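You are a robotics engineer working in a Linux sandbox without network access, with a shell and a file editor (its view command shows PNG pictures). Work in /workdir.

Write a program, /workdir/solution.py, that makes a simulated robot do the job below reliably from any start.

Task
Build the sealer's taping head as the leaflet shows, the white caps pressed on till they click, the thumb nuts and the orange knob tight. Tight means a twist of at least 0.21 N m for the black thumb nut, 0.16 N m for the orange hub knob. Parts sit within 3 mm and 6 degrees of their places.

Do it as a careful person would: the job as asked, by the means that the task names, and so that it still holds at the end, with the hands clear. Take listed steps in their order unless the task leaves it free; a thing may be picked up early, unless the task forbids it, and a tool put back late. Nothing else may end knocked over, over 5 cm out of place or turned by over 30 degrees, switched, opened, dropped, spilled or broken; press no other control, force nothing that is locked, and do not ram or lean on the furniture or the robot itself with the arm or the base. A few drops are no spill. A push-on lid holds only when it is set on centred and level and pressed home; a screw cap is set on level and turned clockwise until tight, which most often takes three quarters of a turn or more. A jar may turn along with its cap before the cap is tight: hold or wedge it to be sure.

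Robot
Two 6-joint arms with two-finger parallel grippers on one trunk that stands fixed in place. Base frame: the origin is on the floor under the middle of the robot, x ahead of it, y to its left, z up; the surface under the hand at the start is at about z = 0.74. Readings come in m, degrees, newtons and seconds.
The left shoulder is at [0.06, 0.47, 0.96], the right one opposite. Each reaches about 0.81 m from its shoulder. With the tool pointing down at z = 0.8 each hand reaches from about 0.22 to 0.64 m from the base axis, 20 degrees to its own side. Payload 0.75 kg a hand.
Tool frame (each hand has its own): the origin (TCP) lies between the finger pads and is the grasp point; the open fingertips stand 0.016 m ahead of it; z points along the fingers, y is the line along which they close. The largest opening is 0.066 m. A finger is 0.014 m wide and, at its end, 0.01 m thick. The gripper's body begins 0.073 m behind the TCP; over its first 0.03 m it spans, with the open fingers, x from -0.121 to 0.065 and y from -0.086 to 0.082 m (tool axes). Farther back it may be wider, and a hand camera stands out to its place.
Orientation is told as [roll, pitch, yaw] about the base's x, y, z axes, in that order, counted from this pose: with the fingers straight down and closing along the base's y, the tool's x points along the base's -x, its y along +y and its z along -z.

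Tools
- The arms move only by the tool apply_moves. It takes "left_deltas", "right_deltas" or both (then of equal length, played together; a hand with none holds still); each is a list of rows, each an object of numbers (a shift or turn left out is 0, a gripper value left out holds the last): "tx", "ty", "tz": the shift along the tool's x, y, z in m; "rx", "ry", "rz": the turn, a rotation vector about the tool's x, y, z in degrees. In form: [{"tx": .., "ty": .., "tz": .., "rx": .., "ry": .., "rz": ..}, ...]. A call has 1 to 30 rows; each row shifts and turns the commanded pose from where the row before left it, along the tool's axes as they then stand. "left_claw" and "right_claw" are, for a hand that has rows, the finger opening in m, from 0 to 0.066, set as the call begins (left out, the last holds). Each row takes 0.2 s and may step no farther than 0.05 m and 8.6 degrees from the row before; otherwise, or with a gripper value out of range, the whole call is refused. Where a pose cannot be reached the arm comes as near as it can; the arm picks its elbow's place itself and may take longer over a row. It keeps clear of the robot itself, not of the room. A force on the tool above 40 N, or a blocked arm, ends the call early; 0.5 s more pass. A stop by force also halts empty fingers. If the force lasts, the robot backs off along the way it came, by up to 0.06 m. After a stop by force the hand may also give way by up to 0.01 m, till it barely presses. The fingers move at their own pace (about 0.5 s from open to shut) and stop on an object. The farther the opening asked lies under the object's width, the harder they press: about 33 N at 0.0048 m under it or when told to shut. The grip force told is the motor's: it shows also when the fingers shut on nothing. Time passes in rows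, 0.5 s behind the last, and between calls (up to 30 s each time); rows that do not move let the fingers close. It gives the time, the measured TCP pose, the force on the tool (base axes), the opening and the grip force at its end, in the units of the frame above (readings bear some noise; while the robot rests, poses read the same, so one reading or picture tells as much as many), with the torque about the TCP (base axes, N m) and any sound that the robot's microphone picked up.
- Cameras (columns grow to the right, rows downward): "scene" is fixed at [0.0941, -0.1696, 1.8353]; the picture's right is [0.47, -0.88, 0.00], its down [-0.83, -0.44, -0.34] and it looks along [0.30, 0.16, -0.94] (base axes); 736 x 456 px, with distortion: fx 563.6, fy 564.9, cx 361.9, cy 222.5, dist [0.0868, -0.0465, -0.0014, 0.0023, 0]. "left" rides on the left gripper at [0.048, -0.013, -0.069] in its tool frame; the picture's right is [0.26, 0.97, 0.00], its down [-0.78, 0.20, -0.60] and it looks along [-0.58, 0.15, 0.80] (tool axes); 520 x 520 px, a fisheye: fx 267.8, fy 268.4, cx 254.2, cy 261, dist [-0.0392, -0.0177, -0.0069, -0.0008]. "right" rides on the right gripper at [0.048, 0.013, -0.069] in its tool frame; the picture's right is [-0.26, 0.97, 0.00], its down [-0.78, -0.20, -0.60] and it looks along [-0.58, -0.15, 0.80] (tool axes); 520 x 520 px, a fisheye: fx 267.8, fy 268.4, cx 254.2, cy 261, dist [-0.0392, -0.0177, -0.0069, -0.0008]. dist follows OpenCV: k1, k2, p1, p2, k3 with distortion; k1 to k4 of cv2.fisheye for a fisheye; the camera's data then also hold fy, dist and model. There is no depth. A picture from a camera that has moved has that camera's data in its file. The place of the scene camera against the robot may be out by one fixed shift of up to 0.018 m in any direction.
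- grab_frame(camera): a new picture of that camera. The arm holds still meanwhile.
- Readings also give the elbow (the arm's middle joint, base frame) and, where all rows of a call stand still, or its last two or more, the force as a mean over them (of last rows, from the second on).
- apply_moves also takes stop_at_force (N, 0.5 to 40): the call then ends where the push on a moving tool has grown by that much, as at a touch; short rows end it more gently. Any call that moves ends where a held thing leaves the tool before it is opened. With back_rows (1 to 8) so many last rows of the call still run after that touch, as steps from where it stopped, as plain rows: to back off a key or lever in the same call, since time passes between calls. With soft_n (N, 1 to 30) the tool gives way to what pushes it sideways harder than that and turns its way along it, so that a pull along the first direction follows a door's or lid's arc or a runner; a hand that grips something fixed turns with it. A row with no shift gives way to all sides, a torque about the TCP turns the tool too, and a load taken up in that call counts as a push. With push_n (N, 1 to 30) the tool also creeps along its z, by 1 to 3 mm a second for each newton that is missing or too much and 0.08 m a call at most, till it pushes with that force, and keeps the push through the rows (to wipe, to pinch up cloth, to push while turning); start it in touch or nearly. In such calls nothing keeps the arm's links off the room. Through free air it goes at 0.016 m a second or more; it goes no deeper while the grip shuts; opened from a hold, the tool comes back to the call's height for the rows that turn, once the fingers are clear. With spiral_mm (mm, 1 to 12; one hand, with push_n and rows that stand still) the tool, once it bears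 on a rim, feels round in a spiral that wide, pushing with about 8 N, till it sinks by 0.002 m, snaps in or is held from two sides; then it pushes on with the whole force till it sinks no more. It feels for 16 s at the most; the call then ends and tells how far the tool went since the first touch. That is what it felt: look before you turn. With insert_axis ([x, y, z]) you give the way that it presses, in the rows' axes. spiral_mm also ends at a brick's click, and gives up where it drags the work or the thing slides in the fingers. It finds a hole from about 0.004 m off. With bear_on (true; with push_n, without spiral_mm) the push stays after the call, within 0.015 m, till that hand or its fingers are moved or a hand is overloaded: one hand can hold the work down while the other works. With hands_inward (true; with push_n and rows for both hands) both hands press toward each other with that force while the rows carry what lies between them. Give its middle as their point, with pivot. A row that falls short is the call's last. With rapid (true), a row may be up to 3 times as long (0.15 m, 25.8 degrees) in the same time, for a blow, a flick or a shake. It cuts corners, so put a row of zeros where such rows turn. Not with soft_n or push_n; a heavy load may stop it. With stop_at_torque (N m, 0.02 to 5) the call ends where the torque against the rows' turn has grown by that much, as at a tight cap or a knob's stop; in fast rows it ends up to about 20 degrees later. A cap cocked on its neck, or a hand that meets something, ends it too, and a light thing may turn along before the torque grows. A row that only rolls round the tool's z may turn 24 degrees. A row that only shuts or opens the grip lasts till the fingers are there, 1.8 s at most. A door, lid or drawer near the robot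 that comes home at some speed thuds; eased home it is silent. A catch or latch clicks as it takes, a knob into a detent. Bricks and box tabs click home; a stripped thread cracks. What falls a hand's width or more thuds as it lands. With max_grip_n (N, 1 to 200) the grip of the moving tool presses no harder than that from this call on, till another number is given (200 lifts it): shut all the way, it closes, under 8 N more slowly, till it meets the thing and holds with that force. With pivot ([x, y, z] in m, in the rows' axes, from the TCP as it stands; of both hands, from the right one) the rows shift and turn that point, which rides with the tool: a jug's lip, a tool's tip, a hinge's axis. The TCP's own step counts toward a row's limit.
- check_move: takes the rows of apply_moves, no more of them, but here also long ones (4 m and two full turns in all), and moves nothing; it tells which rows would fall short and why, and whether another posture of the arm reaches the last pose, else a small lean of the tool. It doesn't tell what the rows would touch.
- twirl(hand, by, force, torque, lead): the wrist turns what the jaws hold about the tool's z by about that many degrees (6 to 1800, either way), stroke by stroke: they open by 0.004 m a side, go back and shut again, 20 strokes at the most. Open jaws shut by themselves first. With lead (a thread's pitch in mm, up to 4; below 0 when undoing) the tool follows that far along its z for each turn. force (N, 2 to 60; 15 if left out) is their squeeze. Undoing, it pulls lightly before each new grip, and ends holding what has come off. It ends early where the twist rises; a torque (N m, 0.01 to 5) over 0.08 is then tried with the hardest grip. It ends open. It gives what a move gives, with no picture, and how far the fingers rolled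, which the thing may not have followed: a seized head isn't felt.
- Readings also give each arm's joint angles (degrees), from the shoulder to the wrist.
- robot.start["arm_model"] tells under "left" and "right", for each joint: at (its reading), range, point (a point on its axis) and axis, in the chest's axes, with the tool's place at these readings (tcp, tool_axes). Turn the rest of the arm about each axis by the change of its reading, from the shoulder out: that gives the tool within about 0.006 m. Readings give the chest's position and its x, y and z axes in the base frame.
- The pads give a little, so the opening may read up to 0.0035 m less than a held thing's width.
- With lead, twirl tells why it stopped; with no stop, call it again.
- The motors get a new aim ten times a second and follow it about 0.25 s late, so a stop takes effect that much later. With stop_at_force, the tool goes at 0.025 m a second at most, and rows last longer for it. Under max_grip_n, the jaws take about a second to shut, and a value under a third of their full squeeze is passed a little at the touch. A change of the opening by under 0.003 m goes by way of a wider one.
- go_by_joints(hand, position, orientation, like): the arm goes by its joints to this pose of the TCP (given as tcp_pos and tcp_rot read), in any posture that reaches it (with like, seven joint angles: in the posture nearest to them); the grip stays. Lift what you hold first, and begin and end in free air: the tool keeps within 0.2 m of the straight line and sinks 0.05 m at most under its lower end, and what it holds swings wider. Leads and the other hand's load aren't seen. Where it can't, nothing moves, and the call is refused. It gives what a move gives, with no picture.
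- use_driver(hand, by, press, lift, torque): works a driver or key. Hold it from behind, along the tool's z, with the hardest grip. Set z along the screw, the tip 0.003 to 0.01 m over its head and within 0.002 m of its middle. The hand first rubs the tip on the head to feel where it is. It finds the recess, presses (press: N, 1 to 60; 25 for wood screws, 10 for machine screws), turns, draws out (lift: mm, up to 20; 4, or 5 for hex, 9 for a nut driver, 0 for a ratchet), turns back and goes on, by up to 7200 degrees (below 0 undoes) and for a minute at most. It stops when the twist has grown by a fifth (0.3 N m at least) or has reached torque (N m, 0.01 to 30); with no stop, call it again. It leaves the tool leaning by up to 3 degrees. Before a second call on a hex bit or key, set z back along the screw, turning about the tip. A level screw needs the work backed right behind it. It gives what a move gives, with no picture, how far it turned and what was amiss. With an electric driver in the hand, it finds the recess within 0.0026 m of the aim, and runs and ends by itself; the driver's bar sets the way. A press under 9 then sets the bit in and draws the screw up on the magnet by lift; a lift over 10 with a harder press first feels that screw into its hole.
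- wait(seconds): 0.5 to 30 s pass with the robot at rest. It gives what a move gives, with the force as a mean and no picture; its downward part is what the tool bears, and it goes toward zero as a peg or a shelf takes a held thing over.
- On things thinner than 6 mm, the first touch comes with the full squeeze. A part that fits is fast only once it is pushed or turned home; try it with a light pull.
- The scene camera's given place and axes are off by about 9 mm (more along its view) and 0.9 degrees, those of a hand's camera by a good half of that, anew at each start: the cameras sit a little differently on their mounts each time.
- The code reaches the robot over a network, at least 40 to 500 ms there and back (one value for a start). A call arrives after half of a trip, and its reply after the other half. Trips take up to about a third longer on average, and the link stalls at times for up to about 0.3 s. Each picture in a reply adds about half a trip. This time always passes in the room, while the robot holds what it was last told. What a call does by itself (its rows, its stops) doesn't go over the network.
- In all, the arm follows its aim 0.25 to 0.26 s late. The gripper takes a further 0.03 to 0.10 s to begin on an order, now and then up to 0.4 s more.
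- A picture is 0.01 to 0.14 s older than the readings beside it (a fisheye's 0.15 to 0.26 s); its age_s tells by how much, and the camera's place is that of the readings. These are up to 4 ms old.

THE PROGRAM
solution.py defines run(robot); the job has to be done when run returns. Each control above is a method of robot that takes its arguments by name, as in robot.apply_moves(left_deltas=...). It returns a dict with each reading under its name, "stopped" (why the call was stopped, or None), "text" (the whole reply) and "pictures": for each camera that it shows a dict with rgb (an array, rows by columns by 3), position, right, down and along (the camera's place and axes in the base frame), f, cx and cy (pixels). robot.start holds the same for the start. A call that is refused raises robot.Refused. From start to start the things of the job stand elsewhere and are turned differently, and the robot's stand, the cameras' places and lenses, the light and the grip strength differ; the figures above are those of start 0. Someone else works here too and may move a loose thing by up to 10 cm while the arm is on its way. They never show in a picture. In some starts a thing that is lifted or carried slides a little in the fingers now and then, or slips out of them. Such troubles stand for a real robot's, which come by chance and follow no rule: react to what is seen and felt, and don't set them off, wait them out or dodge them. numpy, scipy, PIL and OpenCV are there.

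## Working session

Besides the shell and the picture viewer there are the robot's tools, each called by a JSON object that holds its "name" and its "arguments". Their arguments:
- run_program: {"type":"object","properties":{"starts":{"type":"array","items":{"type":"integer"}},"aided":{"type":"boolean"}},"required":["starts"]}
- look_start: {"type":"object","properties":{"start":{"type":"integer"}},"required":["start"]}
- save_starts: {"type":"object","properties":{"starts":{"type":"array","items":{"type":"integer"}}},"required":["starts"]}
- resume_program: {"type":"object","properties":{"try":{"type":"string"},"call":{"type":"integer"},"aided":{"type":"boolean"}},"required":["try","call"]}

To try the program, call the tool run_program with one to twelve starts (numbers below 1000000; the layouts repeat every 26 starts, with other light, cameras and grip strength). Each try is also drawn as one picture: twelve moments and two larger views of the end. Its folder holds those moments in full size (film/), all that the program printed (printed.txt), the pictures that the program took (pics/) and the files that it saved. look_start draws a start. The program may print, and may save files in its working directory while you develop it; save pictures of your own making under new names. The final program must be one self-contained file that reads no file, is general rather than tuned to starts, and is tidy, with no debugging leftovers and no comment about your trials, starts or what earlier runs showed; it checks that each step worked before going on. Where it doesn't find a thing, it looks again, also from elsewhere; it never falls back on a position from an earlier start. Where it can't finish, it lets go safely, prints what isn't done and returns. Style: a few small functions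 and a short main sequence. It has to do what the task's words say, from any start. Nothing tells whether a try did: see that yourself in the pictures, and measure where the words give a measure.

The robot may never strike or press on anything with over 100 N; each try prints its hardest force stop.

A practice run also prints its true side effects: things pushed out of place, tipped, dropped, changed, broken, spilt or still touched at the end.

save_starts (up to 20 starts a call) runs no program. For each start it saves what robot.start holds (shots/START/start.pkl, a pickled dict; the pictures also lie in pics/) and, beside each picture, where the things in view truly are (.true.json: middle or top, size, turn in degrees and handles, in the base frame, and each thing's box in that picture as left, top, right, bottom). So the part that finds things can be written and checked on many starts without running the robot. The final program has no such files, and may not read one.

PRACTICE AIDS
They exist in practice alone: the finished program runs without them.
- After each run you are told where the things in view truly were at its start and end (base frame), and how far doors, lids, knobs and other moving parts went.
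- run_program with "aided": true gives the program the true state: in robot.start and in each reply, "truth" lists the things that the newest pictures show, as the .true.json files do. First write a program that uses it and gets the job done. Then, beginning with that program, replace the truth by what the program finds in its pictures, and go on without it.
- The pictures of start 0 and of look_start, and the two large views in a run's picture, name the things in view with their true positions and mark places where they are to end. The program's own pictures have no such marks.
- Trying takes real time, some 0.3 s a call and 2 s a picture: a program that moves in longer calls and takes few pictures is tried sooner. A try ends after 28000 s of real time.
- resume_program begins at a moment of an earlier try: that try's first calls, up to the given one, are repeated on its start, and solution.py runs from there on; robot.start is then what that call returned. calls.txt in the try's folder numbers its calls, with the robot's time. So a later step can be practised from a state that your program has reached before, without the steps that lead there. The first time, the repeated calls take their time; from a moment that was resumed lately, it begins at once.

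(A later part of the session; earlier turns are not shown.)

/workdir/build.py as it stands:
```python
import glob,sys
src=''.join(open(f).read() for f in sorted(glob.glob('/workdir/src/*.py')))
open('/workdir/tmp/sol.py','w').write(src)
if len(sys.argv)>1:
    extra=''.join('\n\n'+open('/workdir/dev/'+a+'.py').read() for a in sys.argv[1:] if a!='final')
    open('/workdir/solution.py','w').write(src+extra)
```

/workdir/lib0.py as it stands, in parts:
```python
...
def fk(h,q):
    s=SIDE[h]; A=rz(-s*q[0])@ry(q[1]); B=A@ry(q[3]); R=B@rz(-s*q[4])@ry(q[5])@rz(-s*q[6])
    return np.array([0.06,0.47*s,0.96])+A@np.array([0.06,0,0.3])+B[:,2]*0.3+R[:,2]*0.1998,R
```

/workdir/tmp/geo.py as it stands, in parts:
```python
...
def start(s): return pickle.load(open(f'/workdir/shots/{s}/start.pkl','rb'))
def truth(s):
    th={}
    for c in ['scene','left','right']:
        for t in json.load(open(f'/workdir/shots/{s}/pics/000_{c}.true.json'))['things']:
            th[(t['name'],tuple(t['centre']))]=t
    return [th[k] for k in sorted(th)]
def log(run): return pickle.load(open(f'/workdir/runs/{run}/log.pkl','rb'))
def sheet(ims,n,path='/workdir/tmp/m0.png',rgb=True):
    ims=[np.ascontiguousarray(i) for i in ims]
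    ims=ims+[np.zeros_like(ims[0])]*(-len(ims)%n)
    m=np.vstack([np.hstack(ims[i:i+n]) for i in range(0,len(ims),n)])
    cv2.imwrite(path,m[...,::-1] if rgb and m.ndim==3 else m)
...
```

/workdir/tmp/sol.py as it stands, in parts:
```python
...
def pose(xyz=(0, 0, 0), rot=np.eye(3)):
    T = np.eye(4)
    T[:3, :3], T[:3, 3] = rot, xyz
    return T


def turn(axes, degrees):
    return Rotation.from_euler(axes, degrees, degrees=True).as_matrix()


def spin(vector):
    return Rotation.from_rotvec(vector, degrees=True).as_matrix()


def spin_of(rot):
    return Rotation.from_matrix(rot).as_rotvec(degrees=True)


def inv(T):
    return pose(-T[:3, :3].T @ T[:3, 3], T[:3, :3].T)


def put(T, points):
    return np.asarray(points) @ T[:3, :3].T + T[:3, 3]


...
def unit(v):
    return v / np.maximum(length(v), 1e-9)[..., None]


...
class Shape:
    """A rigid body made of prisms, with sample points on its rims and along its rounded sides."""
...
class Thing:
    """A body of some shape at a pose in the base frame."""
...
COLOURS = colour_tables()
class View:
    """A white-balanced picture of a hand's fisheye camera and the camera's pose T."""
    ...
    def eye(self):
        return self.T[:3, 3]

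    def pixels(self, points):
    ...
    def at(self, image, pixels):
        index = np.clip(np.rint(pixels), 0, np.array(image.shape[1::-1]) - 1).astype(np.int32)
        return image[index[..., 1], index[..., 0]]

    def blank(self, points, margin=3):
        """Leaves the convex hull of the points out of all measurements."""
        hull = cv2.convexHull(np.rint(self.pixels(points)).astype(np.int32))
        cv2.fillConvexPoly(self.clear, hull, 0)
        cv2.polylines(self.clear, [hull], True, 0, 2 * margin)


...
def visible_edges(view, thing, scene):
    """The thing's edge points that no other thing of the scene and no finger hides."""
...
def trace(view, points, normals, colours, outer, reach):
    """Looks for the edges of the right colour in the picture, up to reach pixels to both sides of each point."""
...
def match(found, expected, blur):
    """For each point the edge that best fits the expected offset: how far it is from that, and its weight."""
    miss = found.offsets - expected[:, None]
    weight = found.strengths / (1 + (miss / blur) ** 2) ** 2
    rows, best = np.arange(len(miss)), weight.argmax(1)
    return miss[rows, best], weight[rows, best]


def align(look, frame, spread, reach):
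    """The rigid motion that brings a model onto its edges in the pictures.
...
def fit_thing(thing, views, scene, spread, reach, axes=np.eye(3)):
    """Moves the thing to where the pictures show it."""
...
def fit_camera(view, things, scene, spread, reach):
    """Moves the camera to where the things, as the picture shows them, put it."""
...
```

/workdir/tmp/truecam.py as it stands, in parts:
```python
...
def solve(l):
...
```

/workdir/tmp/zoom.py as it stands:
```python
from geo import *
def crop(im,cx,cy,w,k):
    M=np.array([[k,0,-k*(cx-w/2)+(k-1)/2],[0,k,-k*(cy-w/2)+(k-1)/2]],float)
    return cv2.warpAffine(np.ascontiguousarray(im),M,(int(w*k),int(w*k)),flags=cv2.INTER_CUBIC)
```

```bash
cd /workdir/tmp; cat > t1.py <<'E'
from sol import *
from geo import log,start,sheet
import sys; sys.path.insert(0,'..')
import lib0
np.set_printoptions(precision=2,suppress=True,linewidth=200)
R0=np.diag([-1.,1,-1])
def tcp(st,h): return pose(1000*np.array(st[h+'_tcp_pos']),turn('xyz',st[h+'_tcp_rot'])@R0)
D=[]
for s in range(12):
    A=[]
    for l in log(f'006_start{s}'):
        h=l['cam']
        if h!='left': continue
        C=View(l['pic']).T@inv(pose((47.8,-12.7,-69.3),turn('xyz',(-36.64,0,75.17)))); T=tcp(l['st'],h)
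        p,R=lib0.fk(h,l['st'][h+'_joint angles']); F=pose(p*1000,R)
        A.append(np.r_[(T-F)[:3,3],(C-T)[:3,3],(C-F)[:3,3]])
    print(s,np.mean(A,0),np.std(A,0)); D+=A
print(np.std(D,0))
print(start(0)['arm_model']['left'])
print(start(0).keys()); print(start(0)['text'][:1500])
E
python3 t1.py
```

```text
0 [-0.37  0.06  0.21  1.09 -0.55 -0.02  0.72 -0.49  0.19] [0.11 0.36 0.23 0.27 0.83 0.24 0.25 0.65 0.3 ]
1 [-0.3   0.07  0.46 -0.92  0.5  -0.03 -1.22  0.57  0.43] [0.11 0.25 0.35 0.06 0.74 0.19 0.07 0.65 0.46]
2 [-0.23  0.03  0.19 -0.09  0.85  0.01 -0.32  0.88  0.2 ] [0.3  0.26 0.37 0.25 0.72 0.09 0.4  0.52 0.35]
3 [-0.12  0.4   0.27 -0.41 -0.57 -0.06 -0.53 -0.17  0.21] [0.2  0.15 0.32 0.3  0.42 0.15 0.23 0.46 0.28]
4 [-0.28  0.08  0.06 -0.42 -0.69  0.18 -0.7  -0.62  0.24] [0.15 0.37 0.15 0.33 1.25 0.32 0.37 0.98 0.22]
5 [-0.29  0.16  0.1  -0.64 -0.99 -1.11 -0.94 -0.83 -1.01] [0.15 0.42 0.17 0.34 0.42 0.23 0.42 0.55 0.37]
6 [-0.11  0.19  0.12 -0.09 -0.6   0.16 -0.21 -0.4   0.28] [0.28 0.43 0.32 0.21 0.94 0.49 0.38 0.64 0.65]
7 [-0.24  0.23  0.15  0.97  0.32 -0.11  0.73  0.55  0.04] [0.17 0.27 0.27 0.35 0.63 0.16 0.41 0.52 0.33]
8 [-0.09  0.29  0.2   0.14 -0.86 -0.04  0.04 -0.58  0.16] [0.29 0.3  0.34 0.06 0.69 0.27 0.24 0.67 0.51]
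9 [-0.29  0.03 -0.09  0.87  0.53  0.08  0.58  0.56 -0.01] [0.07 0.21 0.24 0.3  0.84 0.16 0.32 0.75 0.27]
10 [-0.18  0.2   0.14 -0.49  0.25  0.2  -0.67  0.45  0.34] [0.26 0.3  0.47 0.23 0.85 0.3  0.37 0.84 0.7 ]
11 [-0.3   0.22  0.13  0.62 -0.5  -0.01  0.32 -0.29  0.12] [0.18 0.27 0.2  0.29 0.66 0.13 0.37 0.43 0.14]
[0.22 0.33 0.32 0.7  0.99 0.42 0.72 0.86 0.55]
{'at': [40.49, 7.08, 0.0, 80.32, 0.03, 93.29, 40.39], 'range': [[-175.0, 175.0], [-104.0, 70.0], [0.0, 0.0], [2.0, 178.0], [-175.0, 175.0], [-105.0, 126.0], [-175.0, 175.0]], 'point': [[0.06, 0.47, -0.0481], [0.06, 0.47, 0.0], [0.06, 0.47, 0.0], [0.1331, 0.4076, 0.2904], [0.285, 0.2779, 0.2994], [0.361, 0.213, 0.304], [0.36, 0.2138, 0.1992]], 'axis': [[0.0, 0.0, -1.0], [0.6493, 0.7605, 0.0], [0.0, 0.0, 0.0], [0.6493, 0.7605, 0.0], [-0.7598, 0.6486, -0.0453], [0.6493, 0.7605, -0.0006], [0.0096, -0.0075, 0.9999]], 'slides': [False, False, False, False, False, False, False], 'tcp': [0.3591, 0.2145, 0.1042], 'tool_axes': [[-1.0, 0.0008, 0.0088], [0.0009, 1.0, 0.0075], [-0.0088, 0.0075, -0.9999]]}
dict_keys(['stopped', 'text', 'time', 'left_tcp_pos', 'left_tcp_rot', 'left_force', 'left_torque', 'left_finger_gap', 'left_finger_force', 'left_joint angles', 'left_elbow', 'right_tcp_pos', 'right_tcp_rot', 'right_force', 'right_torque', 'right_finger_gap', 'right_finger_force', 'right_joint angles', 'right_elbow', 'chest position', 'chest axes', 'pictures', 'arm_model'])
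time: 0.0
left_tcp_pos: [0.3592, 0.2148, 1.0645]
left_tcp_rot: [0.4, 0.5, 0.0]
left_force: [0.0, 0.0, -0.4]
left_torque: [-0.02, -0.03, -0.01]
left_finger_gap: 0.066
left_finger_force: 0.0
left_joint angles: [40.5, 7.1, 0.0, 80.3, 0.0, 93.3, 40.4]
left_elbow: [0.1323, 0.4056, 1.2497]
right_tcp_pos: [0.3298, -0.1287, 0.9964]
right_tcp_rot: [-0.6, 0.5, 0.1]
right_force: [0.3, 0.4, -0.4]
right_torque: [0.02, -0.01, 0.0]
right_finger_gap: 0.0661
right_finger_force: 0.1
right_joint angles: [51.7, 16.0, 0.0, 80.9, 0.0, 83.9, 51.5]
right_elbow: [0.1447, -0.3611, 1.2317]
chest position: [-0.0001, -0.0001, 0.9599]
chest axes: [[1.0, 0.0004, 0.0], [-0.0004, 1.0, 0.0], [0.0, 0.0, 1.0]]
```

```bash
cd /workdir/tmp; cat > fing2.py <<'E'
from sol import *
from geo import log,start,sheet
from scipy.optimize import least_squares
import pickle
np.set_printoptions(precision=2,suppress=True,linewidth=200)
MOUNT={'left':pose((47.8,-12.7,-69.3),turn('xyz',(-36.64,0,75.17))),'right':pose((47.8,12.6,-69.3),turn('xyz',(-36.64,0,104.83)))}
def wires(p,gap,eye):
    a,y0,xf,b0,xn,yn=p; P=[];N=[]
    for s in (1,-1):
        segs=[((-a,y0,16),(xf,y0,-45),(-1,0,0),.04,1,30),((a,y0+b0,16),(xn,yn,-35),(1,1,0),.04,.95,30),((-a,y0,16),(a,y0,16),(0,0,1),.2,.8,5)]
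        for k,(A,B,o,t0,t1,n) in enumerate(segs):
            if gap<40 and k!=1 and s*eye[1]>0: continue
            if gap<20 and k!=1: continue
            A,B=[(np.array(q)+(0,gap/2,0))*(1,s,1) for q in (A,B)]
            Q=A+np.linspace(t0,t1,n)[:,None]*(B-A); n_=unit(np.cross(Q-eye,B-A))
            c=np.array((0,s*(gap/2+5),-12)); n_*=np.sign(((Q-c)*n_).sum(1))[:,None]
            P.append(Q);N.append(n_)
    return np.vstack(P),np.vstack(N)
def cam(h,x): return pose(MOUNT[h][:3,3]+x[:3],spin(x[3:])@MOUNT[h][:3,:3])
sets=[]
for s in range(28):
    st=start(s)
    for h in MOUNT: sets.append((h,[(View(st['pictures'][h]),66)]))
L=log('008_start2')
for k,h in enumerate(MOUNT): sets[4+k][1].extend((View(l['pic']),l['st'][h+'_finger_gap']*1000) for l in L[5+k::2])
p=np.array([4.7,.5,-17,1.,17,21]); X=[]
rng=np.random.default_rng(0)
for h,vs in sets:
    v=vs[0][0]; v.T=MOUNT[h]; P,N=wires(p,66,v.eye); c=np.zeros(3); blk=COLOURS['black'][v.code]/255.
    for sg,dl in((5,2),(2,1.2),(.8,.6)):
        S=c+rng.normal(size=(1500,3))*sg
        sc=(v.at(blk,v.pixels(P-dl*N-S[:,None]))-v.at(blk,v.pixels(P+dl*N-S[:,None]))).mean(1); c=S[np.argsort(-sc)[:10]].mean(0)
    X.append(np.r_[c,0,0,0])
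X=np.array(X)
for it,span in enumerate((10,8,5,3,3,2,2)):
    H=np.zeros((6+X.size,)*2); g=np.zeros(len(H)); rs=[]
    for i,(h,vs) in enumerate(sets):
        ix=np.r_[0:6,6+6*i:12+6*i]; ws=[]
        for v,gap in vs:
            v.T=cam(h,X[i]); P,N=wires(p,gap,v.eye); t=trace(v,P,N,np.full(len(P),'black'),np.ones(len(P),bool),span)
            m,w=match(t,np.zeros(len(P)),span*.7); J=[]
            for k in range(6): J.append(((wires(p+.01*np.eye(6)[k],gap,v.eye)[0]-P)*N).sum(1)/.01)
            J=np.c_[np.array(J).T,-N,-np.radians(np.cross(P-v.eye,N))]*t.scale[:,None]
            H[np.ix_(ix,ix)]+=J.T*w@J; g[ix]+=J.T*w@m; ws.append((w.mean(),np.sqrt((w*m*m).sum()/w.sum())))
        rs.append(np.mean(ws,0))
    pr=np.r_[np.full(6,1e-3),np.tile([1/16]*3+[1/.16]*3,len(X))]
    d=np.linalg.solve(H+np.diag(pr),g-pr*np.r_[np.zeros(6),X.ravel()]); p+=d[:6]; X+=d[6:].reshape(-1,6)
    print(p,np.mean(rs,0),np.min(rs,0),X.mean(0),X.std(0))
print(X[:12]); pickle.dump(X,open('mounts.pkl','wb'))
ims=[]
for i in (0,1,16,17,4,5):
    h,vs=sets[i]; v,gap=vs[-3 if len(vs)>1 else 0]; v.T=cam(h,X[i]); im=(255*(np.clip(v.rgb,0,255)/255.)**.6).astype(np.uint8)
    for u in v.pixels(wires(p,gap,v.eye)[0]): cv2.circle(im,tuple(np.rint(u*16).astype(int)),16,(255,0,0),-1,cv2.LINE_AA,4)
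    ims.append(im[::-1,::-1])
sheet(ims,3)
E
python3 fing2.py
```

```text
[  5.97   2.34 -16.39  -2.89  17.44  17.85] [0.58 1.77] [0.37 1.15] [-0.73  0.74 -6.33 -0.14 -0.06 -0.04] [3.79 3.75 4.46 1.25 0.38 0.48]
[  6.09   2.34 -16.33  -3.16  17.65  17.51] [0.58 0.73] [0.35 0.49] [-0.66  0.71 -6.9  -0.16 -0.07 -0.05] [3.77 3.7  4.63 1.31 0.4  0.43]
[  6.06   2.21 -16.32  -2.93  17.58  17.54] [0.58 0.39] [0.33 0.21] [-0.84  0.71 -6.53 -0.15 -0.07 -0.05] [3.76 3.7  4.6  1.28 0.4  0.42]
[  5.99   2.03 -16.3   -2.59  17.56  17.53] [0.56 0.36] [0.28 0.21] [-1.06  0.73 -6.   -0.14 -0.07 -0.04] [3.75 3.71 4.57 1.24 0.39 0.41]
[  5.96   1.96 -16.29  -2.52  17.52  17.55] [0.56 0.37] [0.25 0.19] [-1.15  0.73 -5.8  -0.14 -0.07 -0.04] [3.75 3.74 4.52 1.23 0.38 0.42]
[  5.91   1.84 -16.31  -2.29  17.48  17.6 ] [0.52 0.33] [0.24 0.19] [-1.32  0.76 -5.37 -0.12 -0.07 -0.04] [3.76 3.72 4.47 1.16 0.36 0.39]
[  5.88   1.76 -16.34  -2.19  17.44  17.65] [0.52 0.35] [0.24 0.19] [-1.43  0.76 -5.13 -0.11 -0.06 -0.03] [3.76 3.73 4.45 1.12 0.35 0.39]
[[ -9.27   5.61   5.61   0.51  -0.51   0.11]
 [ -1.47  -0.72  -5.57  -1.44   0.07  -0.08]
 [ -5.38   7.27  -1.57   0.37  -0.63   0.12]
 [  5.45   1.76  -9.77  -0.76   0.69  -0.26]
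 [ -4.74   3.59   2.63   1.26   0.64   0.28]
 [ -4.83  -3.85  -2.58  -1.42   0.01   0.13]
 [ -4.54   2.     3.89   1.22  -0.11   0.72]
 [  2.21  -6.83  -7.02  -0.69   0.11   0.19]
 [ -0.99   1.25  -6.39   1.43   0.37   0.16]
 [ -6.39  -2.95  -1.87  -0.91  -0.12  -0.82]
 [ -4.37   8.    -8.93   0.05  -0.53   0.17]
 [ -1.16  -0.21 -10.45  -1.18  -0.54  -0.22]]
```

View /workdir/tmp/m0.png

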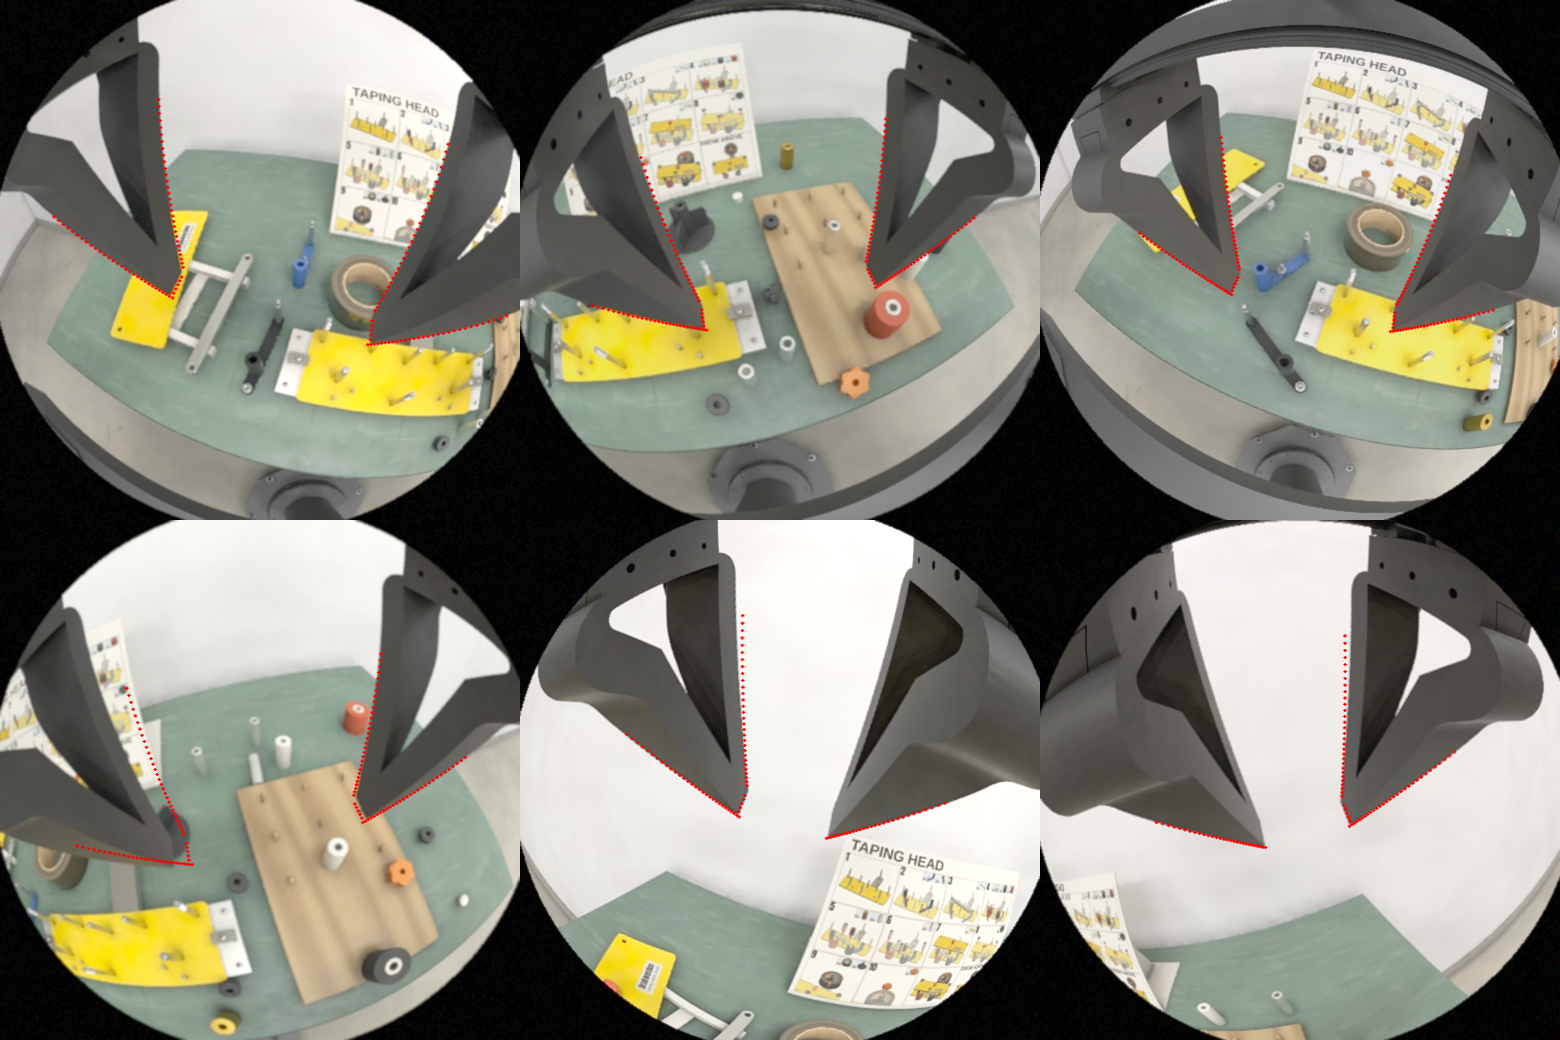

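```bash
cd /workdir/tmp; python3 - <<'E'
s=open('fing2.py').read()
s=s.replace("a,y0,xf,b0,xn,yn=p;","a,y0,xf,b0,xn,yn,zt,yf=p;")
s=s.replace("((-a,y0,16),(xf,y0,-45)","((-a,y0,zt),(xf,yf,-45)").replace("((a,y0+b0,16)","((a,b0,zt)").replace("((-a,y0,16),(a,y0,16)","((-a,y0,zt),(a,y0,zt)")
s=s.replace("p=np.array([4.7,.5,-17,1.,17,21])","import sys; p=np.array(eval(sys.argv[1]))")
s=s.replace("np.zeros((6+X.size,)*2)","np.zeros((8+X.size,)*2)").replace("np.r_[0:6,6+6*i:12+6*i]","np.r_[0:8,8+6*i:14+6*i]").replace("for k in range(6): J.append(((wires(p+.01*np.eye(6)[k]","for k in range(8): J.append(((wires(p+.01*np.eye(8)[k]")
s=s.replace("np.full(6,1e-3)","np.full(8,1e-3)").replace("np.r_[np.zeros(6),X.ravel()]); p+=d[:6]; X+=d[6:]","np.r_[np.zeros(8),X.ravel()]); p+=d[:8]; X+=d[8:]")
s=s.replace("[1/16]*3+[1/.16]*3","[1/9]*3+[1/.03]*3").replace("(10,8,5,3,3,2,2)","(10,10,10,8,8,5,5,3,3,2,2)")
open('fing2.py','w').write(s)
E
python3 fing2.py "[5.5,1,-16,0,17,18,18,2.]" | head -12
```

```text
[  5.01  -0.18 -24.6    0.77  15.53  22.1   16.02   4.88] [0.52 2.08] [0.38 1.74] [-3.64  0.81 -0.   -0.04 -0.02  0.  ] [4.14 3.41 4.6  0.16 0.14 0.2 ]
[  5.03  -0.14 -26.04   0.92  15.43  22.87  16.17   5.48] [0.66 0.57] [0.51 0.37] [-3.59  0.8  -0.   -0.05 -0.02 -0.  ] [4.15 3.4  4.61 0.17 0.17 0.2 ]
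[  5.04  -0.11 -26.03   0.99  15.46  22.93  16.24   5.49] [0.66 0.44] [0.48 0.17] [-3.54  0.81 -0.   -0.05 -0.02  0.  ] [4.15 3.4  4.62 0.17 0.17 0.2 ]
[  5.05  -0.11 -26.04   0.98  15.43  22.95  16.22   5.49] [0.66 0.35] [0.48 0.15] [-3.56  0.81  0.   -0.05 -0.02  0.01] [4.15 3.39 4.62 0.17 0.16 0.2 ]
[  5.05  -0.11 -26.04   0.99  15.42  22.97  16.23   5.49] [0.66 0.35] [0.5  0.15] [-3.56  0.81 -0.   -0.05 -0.02  0.01] [4.15 3.39 4.62 0.17 0.16 0.2 ]
[  5.04  -0.1  -26.07   1.09  15.42  22.99  16.25   5.51] [0.65 0.27] [0.49 0.11] [-3.54  0.81 -0.   -0.05 -0.02  0.01] [4.16 3.38 4.62 0.17 0.16 0.2 ]
[  5.04  -0.1  -26.06   1.1   15.43  22.97  16.25   5.51] [0.65 0.27] [0.5  0.11] [-3.55  0.81  0.   -0.05 -0.02  0.01] [4.15 3.38 4.62 0.17 0.16 0.2 ]
[  5.03  -0.07 -26.1    1.28  15.46  23.04  16.32   5.56] [0.64 0.23] [0.47 0.11] [-3.49  0.81 -0.   -0.05 -0.02  0.01] [4.16 3.38 4.62 0.16 0.16 0.2 ]
[  5.02  -0.06 -26.12   1.34  15.48  23.05  16.35   5.58] [0.64 0.23] [0.47 0.11] [-3.47  0.81 -0.   -0.05 -0.02  0.01] [4.16 3.38 4.62 0.16 0.16 0.2 ]
[  4.99  -0.02 -26.19   1.66  15.51  23.24  16.46   5.66] [0.62 0.21] [0.47 0.1 ] [-3.37  0.82 -0.   -0.04 -0.02  0.01] [4.17 3.38 4.62 0.16 0.15 0.2 ]
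[  4.96   0.01 -26.27   1.94  15.49  23.55  16.54   5.75] [0.62 0.22] [0.45 0.1 ] [-3.29  0.82 -0.   -0.04 -0.02  0.01] [4.18 3.39 4.62 0.16 0.15 0.19]
[[-11.54   4.59  10.45  -0.06  -0.11  -0.08]
```

```bash
cd /workdir/tmp; python3 -c "
from geo import *
from zoom import crop
L=log('007_start2')
g=lambda im:(255*(im/255.)**.75).astype(np.uint8)
F=lambda i:g(L[i]['pic']['rgb'][::-1,::-1])
sheet([F(i) for i in (12,13,17,18,19,20,21,22,23,24,25,26)],4,'m0.png')
"
```

```text
(no output)
```

View /workdir/tmp/m0.png

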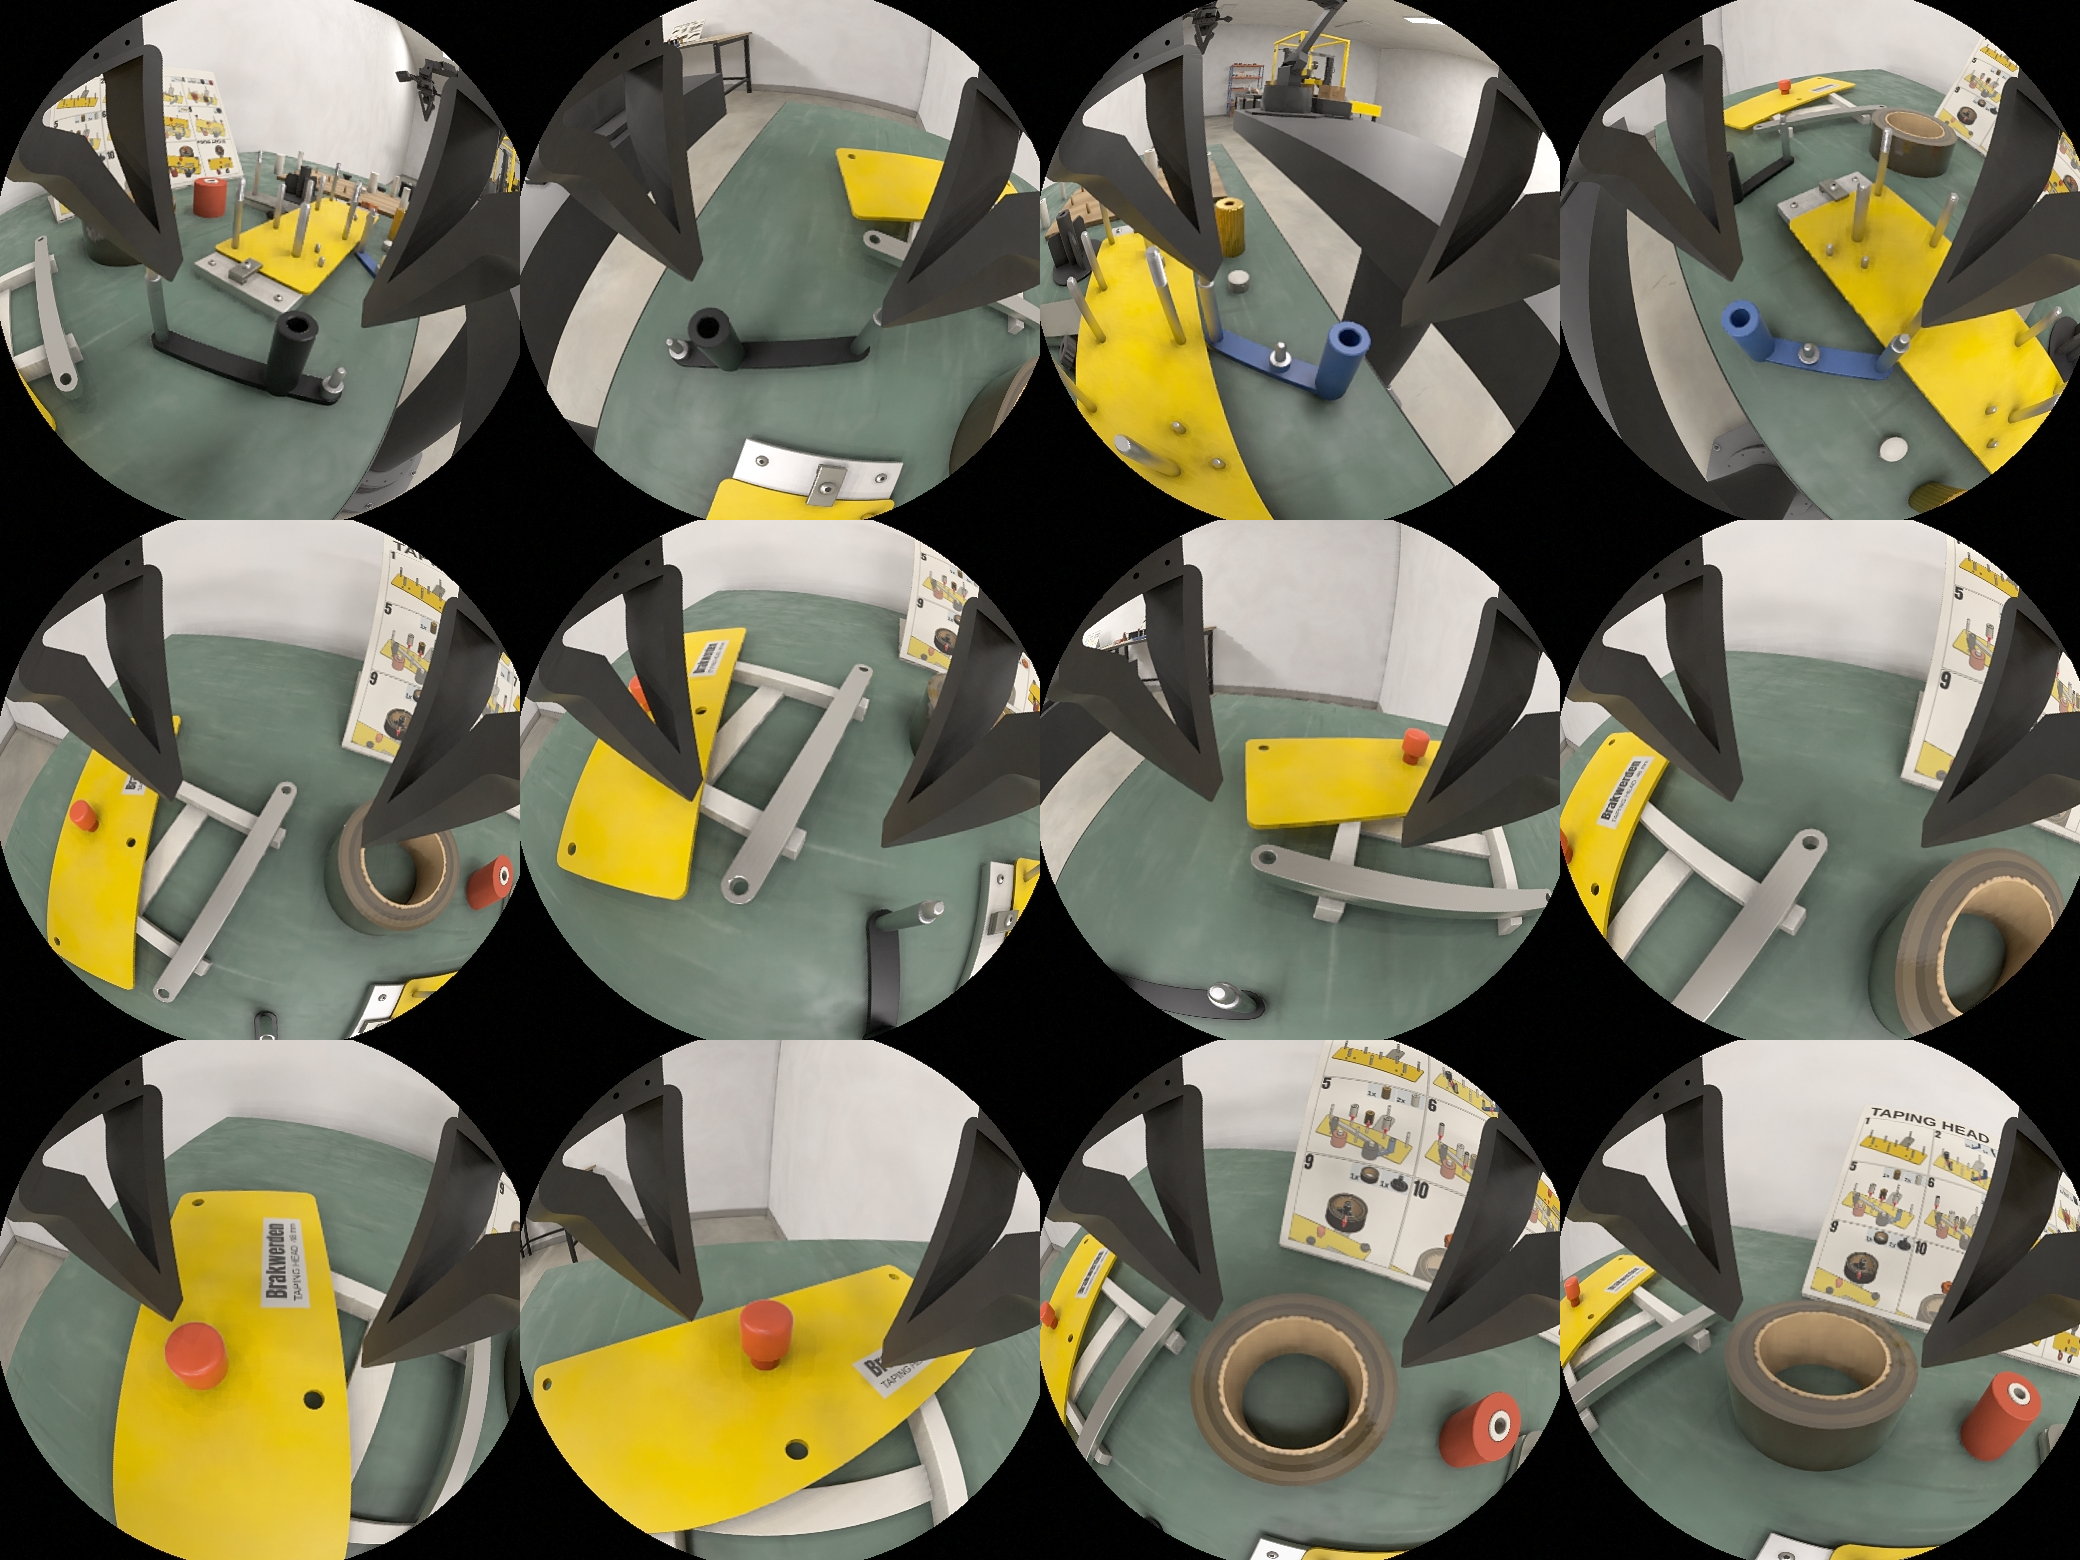

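```bash
cd /workdir; cat > tmp/models0.py <<'E'
from sol import *
S=Solid
def roller(c,r,h,b,*more): return [S(c,r,0,h),*more,S('hole',b,0,h)]
M0=dict(
plate=[S('yellow',8,8,14,0,0,47,142),S('steel',4,14,82,40,136),S('steel',4,14,82,40,-136),S('steel',4,14,82,-38.3,13),S('steel',4,14,86,138.6,-29.7),
 S('steel',4,14,68,38.2,59.6),S('steel',4,14,68,28.2,1.2),S('steel',4,14,68,35,-58.3),S('steel',5,14,67,-14.6,101.7),S('steel',5,14,67,-13.9,-100.2),
 S('steel',2.5,14,22,-26.3,76),S('steel',2.5,14,22,-41.6,101),S('steel',2.5,14,22,-26.5,-74.4),S('steel',2.5,14,22,-42,-99),
 S('grey',1,0,8,0,0,49,177),S('grey',1,8,14,105,-29.7,50,21),S('steel',1,14,18,4,160,8,15),S('steel',1,14,18,4,-160,8,15)],
cover=[S('yellow',8,0,5,0,0,47,142),S('red',6,5,16),S('red',11,16,34),S('hole',5,0,5,40,136),S('hole',5,0,5,40,-136),S('hole',5,0,5,-38.3,13),S('bush',1,4.5,5,-30,-80,12,34)],
black_arm=[S('black',8,0,5,26.5,0,59.5),S('black',11,0,50),S('hole',6,0,50),S('steel',5,5,57,86),S('steel',3.5,57,66,86),S('steel',6,5,20,-33),S('steel',3,20,32,-33)],
blue_arm=[S('blue',8,0,5,43,0,43),S('blue',11,0,50),S('hole',6,0,50),S('steel',5,5,57,86),S('steel',3.5,57,66,86),S('steel',6,5,20,33),S('steel',3,20,32,33)],
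link=[S('grey',9,0,9,0,0,103),S('hole',4.5,0,9,103),S('hole',4.5,0,9,-103)],
red_roller=roller('red',24,50,6,S('bush',11,0,50)),black_roller=roller('black',24,50,6,S('bush',11,0,50)),
white_roller=roller('white',12,54,5),brass_roller=roller('brass',14,54,5),tube=roller('steel',8,60,5),
cap=[S('white',9,0,13)],
nut=[S('black',8,0,6),S('black',14,6,16),S('hole',4.5,0,16)],
knob=[S('orange',9,0,6),S('orange',17,6,18),S('hole',4.5,0,18)],
hub=[S('black',45,0,3),S('black',10,3,66),S('hole',5,0,66)]+[S('black',2,3,42,22*np.cos(a),22*np.sin(a),13,0,np.degrees(a)) for a in np.radians((0,120,240))],
roll=[S('brown',58,0,48),S('core',41,0,48),S('hole',38,0,48)])
NAMES={'axle cap':'cap','black rubber roller':'black_roller','black swing arm':'black_arm','blue swing arm':'blue_arm','knurled brass roller':'brass_roller','link bar':'link','red rubber roller':'red_roller','small tape roll':'roll','spacer tube':'tube','tape hub':'hub','white guide roller':'white_roller','yellow cover plate':'cover','black thumb nut':'nut','orange hub knob':'knob'}
E
cat >> src/c_view.py <<'E'
E
cat > src/d_hand.py <<'E'


# ---------------------------------------------------------------- the hand, in tool axes

def line(a, b, n):
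    return np.linspace(a, b, n, dtype=float)


def cage(*levels):
    """Points on the edges of a tapering box, whose levels are (z, x from, x to, y from, y to)."""
    rings = np.array([[(x0, y0, z), (x1, y0, z), (x1, y1, z), (x0, y1, z)] for z, x0, x1, y0, y1 in levels], float)
    return np.vstack([line(rings, np.roll(rings, 1, 1), 5).reshape(-1, 3), line(rings[1:], rings[:-1], 5).reshape(-1, 3)])


FINGER = [cage((16.3, -1.5, 8.5, 0, 1.5), (-35, -19, 19, 4.5, 23)),
          cage((-35, -19, 19, 4.5, 23), (-42, -22, 27, 5, 25), (-54, -26, 28, 6, 27), (-73, -26, 22, 6, 27))]
FINGER_EDGES = [line((-2.3, .2, 13.9), (-22.6, 5.55, -45), 30), line((8.9, 2.2, 14.2), (18.5, 22, -32.4), 30),
                line((.5, 0, 16.3), (6.5, 0, 16.3), 5)]
PALM = cage((-73, -121, 25, -86, 86), (-80, -121, 25, -86, 86))


def both_fingers(points, gap):
    return [(points + (0, gap / 2, 0)) * (1, side, 1) for side in (1, -1)]


def finger_edges(eye, gap):
    """Points on the outline of the open fingers, with outward normals."""
    points, normals = [], []
    for edge in FINGER_EDGES:
        for run, inner in zip(both_fingers(edge, gap), both_fingers(np.array((2, 5, -12)), gap)):
            normal = unit(np.cross(run - eye, run[-1] - run[0]))
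            points.append(run)
            normals.append(normal * np.sign(((run - inner) * normal).sum(1))[:, None])
    return np.vstack(points), np.vstack(normals)


def true_mount(view, told, gap):
    """The camera's true pose on the tool, found from where it sees the open fingers."""
    view.T, black = told, COLOURS['black'][view.code] / 255
    points, normals = finger_edges(view.eye, gap)
    shift, steps = np.zeros(3), np.indices((11, 11, 11)).reshape(3, -1).T - 5
    for size in (3, 1):
        shifts = shift + size * steps
        inside, outside = (view.at(black, view.pixels(points + side * size * normals - shifts[:, None]))
                           for side in (-.7, .7))
        shift = shifts[np.argsort((outside - inside).mean(1))[:5]].mean(0)
    start = pose(shift) @ told

    def look(motion, span):
        view.T = inv(motion) @ start
        points, normals = finger_edges(view.eye, gap)
        found = trace(view, points, normals, np.full(len(points), 'black'), np.full(len(points), True), span)
        return found._replace(points=put(motion, points))

    return inv(align(look, pose(start[:3, 3]), (5, 5, 5, .2, .2, .2), 10)[0]) @ start


def blank_hand(view, tool, gap):
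    for points in (*both_fingers(FINGER[0], gap), *both_fingers(FINGER[1], gap)):
        view.blank(put(tool, points))
E
python3 build.py; cd tmp; cat > dv.py <<'E'
from sol import *
from geo import log,start,sheet,truth
from zoom import crop
import pickle,sys,time
np.set_printoptions(precision=2,suppress=True,linewidth=200)
R0=np.diag([-1.,1,-1])
from models0 import NAMES
def tcp(st,h): return pose(1000*np.array(st[h+'_tcp_pos']),turn('xyz',st[h+'_tcp_rot'])@R0)
_m={}
def mounts(s,h):
    if (s,h) not in _m:
        st=start(s); v=View(st['pictures'][h]); told=inv(tcp(st,h))@v.T; _m[s,h]=told,true_mount(v,told,66)
    return _m[s,h]
def mkview(l,s):
    h=l['cam']; told,m=mounts(s,h); v=View(l['pic']); v.read=v.T@inv(told); v.T=v.read@m; v.mount=m; v.hand=h; v.q=l['st'][h+'_joint angles']
    blank_hand(v,v.read,l['st'][h+'_finger_gap']*1000); return v
def overlay(v,things,scene,k=1.5,dim=True):
    im=(255*(np.clip(v.rgb,0,255)/255.)**.8*(np.where(v.clear,1,.6)[...,None] if dim else 1)).astype(np.uint8); im=cv2.resize(im,None,fx=k,fy=k,interpolation=cv2.INTER_CUBIC)
    for t in things:
        f=trace(v,*visible_edges(v,t,scene),2)
        if not len(f.points): continue
        w=match(f,np.zeros(len(f.points)),2)[1]
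        for u,wi in zip(v.pixels(f.points),w): cv2.circle(im,tuple(np.rint(((u+.5)*k-.5)*16).astype(int)),9,(0,255,255) if wi>.25 else (255,0,255),-1,cv2.LINE_AA,4)
    return im[::-1,::-1]
def truth_things(s,SH):
    out=[]
    for t in truth(s%26):
        n=NAMES[t['name']]
        if t['tilt']>1: continue
        sh=SH[n]; P=sh.rims[:,:3]; c=(P.min(0)+P.max(0))/2
        if n in('hub','knob'): c[:2]=0
        R=turn('z',t['yaw']+(90 if n=='cover' else 0)); p=1000*np.array(t['centre'])-R@c; p[2]=1000*t['foot_top_z'][0]
        th=Thing(sh,pose(p,R)); th.kind=n; out.append(th)
    return out
def coarse_cam(v,things,scene,sig=(10,10,10,2,2,2),rng=np.random.default_rng(0)):
    E=[]
    for t in things:
        p,n,c,o=visible_edges(v,t,scene); k=np.flatnonzero(o&~np.isin(c,('steel','hole','bush','core','grey')))
        k=k[np.linspace(0,len(k)-1,min(len(k),int(8+t.shape.radius/4))).astype(int)]; E.append((p[k],n[k],c[k]))
    p,n,c=map(np.concatenate,zip(*E)); x=np.zeros(6); C=np.diag(np.square(sig)).astype(float); e=v.eye.copy()
    if len(p)<10: return
    for dl in (6,5,4,3,2):
        X=rng.multivariate_normal(x,C,2000); R=spin(X[:,3:]); sc=-.1*((X/sig)**2).sum(1)
        for side in(-1,1):
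            code=v.at(v.code,v.pixels((p+side*dl*n-e)@R.transpose(0,2,1)+e+X[:,None,:3]))
            for col in set(c): sc-=side*COLOURS[col][code[:,c==col]].sum(1)/255
        B=X[np.argsort(-sc)[:40]]; x=B.mean(0); C=np.cov(B.T)*1.5+np.diag([.3]*3+[.005]*3)
    v.T=inv(pose(e+x[:3],spin(x[3:]))@pose(-e))@v.T
E
cat > t2.py <<'E'
from dv import *
from models0 import M0
SH={k:Shape(*v) for k,v in M0.items()}
T=truth_things(2,SH); L=log('006_start2'); ims=[]
pl=Thing(SH['plate'],pose((378,96,740),turn('z',-2)))
V=[]
for i in (2,3,4,5,8,9):
    v=mkview(L[i],2); t0=time.time(); coarse_cam(v,T,T); t1=time.time(); fit_camera(v,T,T,(10,10,10,2,2,2),10); print(t1-t0,time.time()-t1,(v.T@inv(v.mount)-v.read)[:3,3],spin_of((v.T@inv(v.mount)@inv(v.read))[:3,:3])); V.append(v)
fit_thing(pl,V,T+[pl],(30,30,.1,.01,.01,5),40); print(pl.T[:3,3],spin_of(pl.T[:3,:3]))
sheet([overlay(v,T+[pl],T+[pl],1.3) for v in V],3)
E
python3 t2.py
```

```text
Traceback (most recent call last):
  File "/workdir/tmp/t2.py", line 8, in <module>
    v=mkview(L[i],2); t0=time.time(); coarse_cam(v,T,T); t1=time.time(); fit_camera(v,T,T,(10,10,10,2,2,2),10); print(t1-t0,time.time()-t1,(v.T@inv(v.mount)-v.read)[:3,3],spin_of((v.T@inv(v.mount)@inv(v.read))[:3,:3])); V.append(v)
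                                      ~~~~~~~~~~^^^^^^^
  File "/workdir/tmp/dv.py", line 46, in coarse_cam
    for col in set(c): sc-=side*COLOURS[col][code[:,c==col]].sum(1)/255
                           ~~~~^~~~~~~~~~~~~~~~~~~~~~~~~~~~~~~~~~~~
OverflowError: Python integer -1 out of bounds for uint64
```

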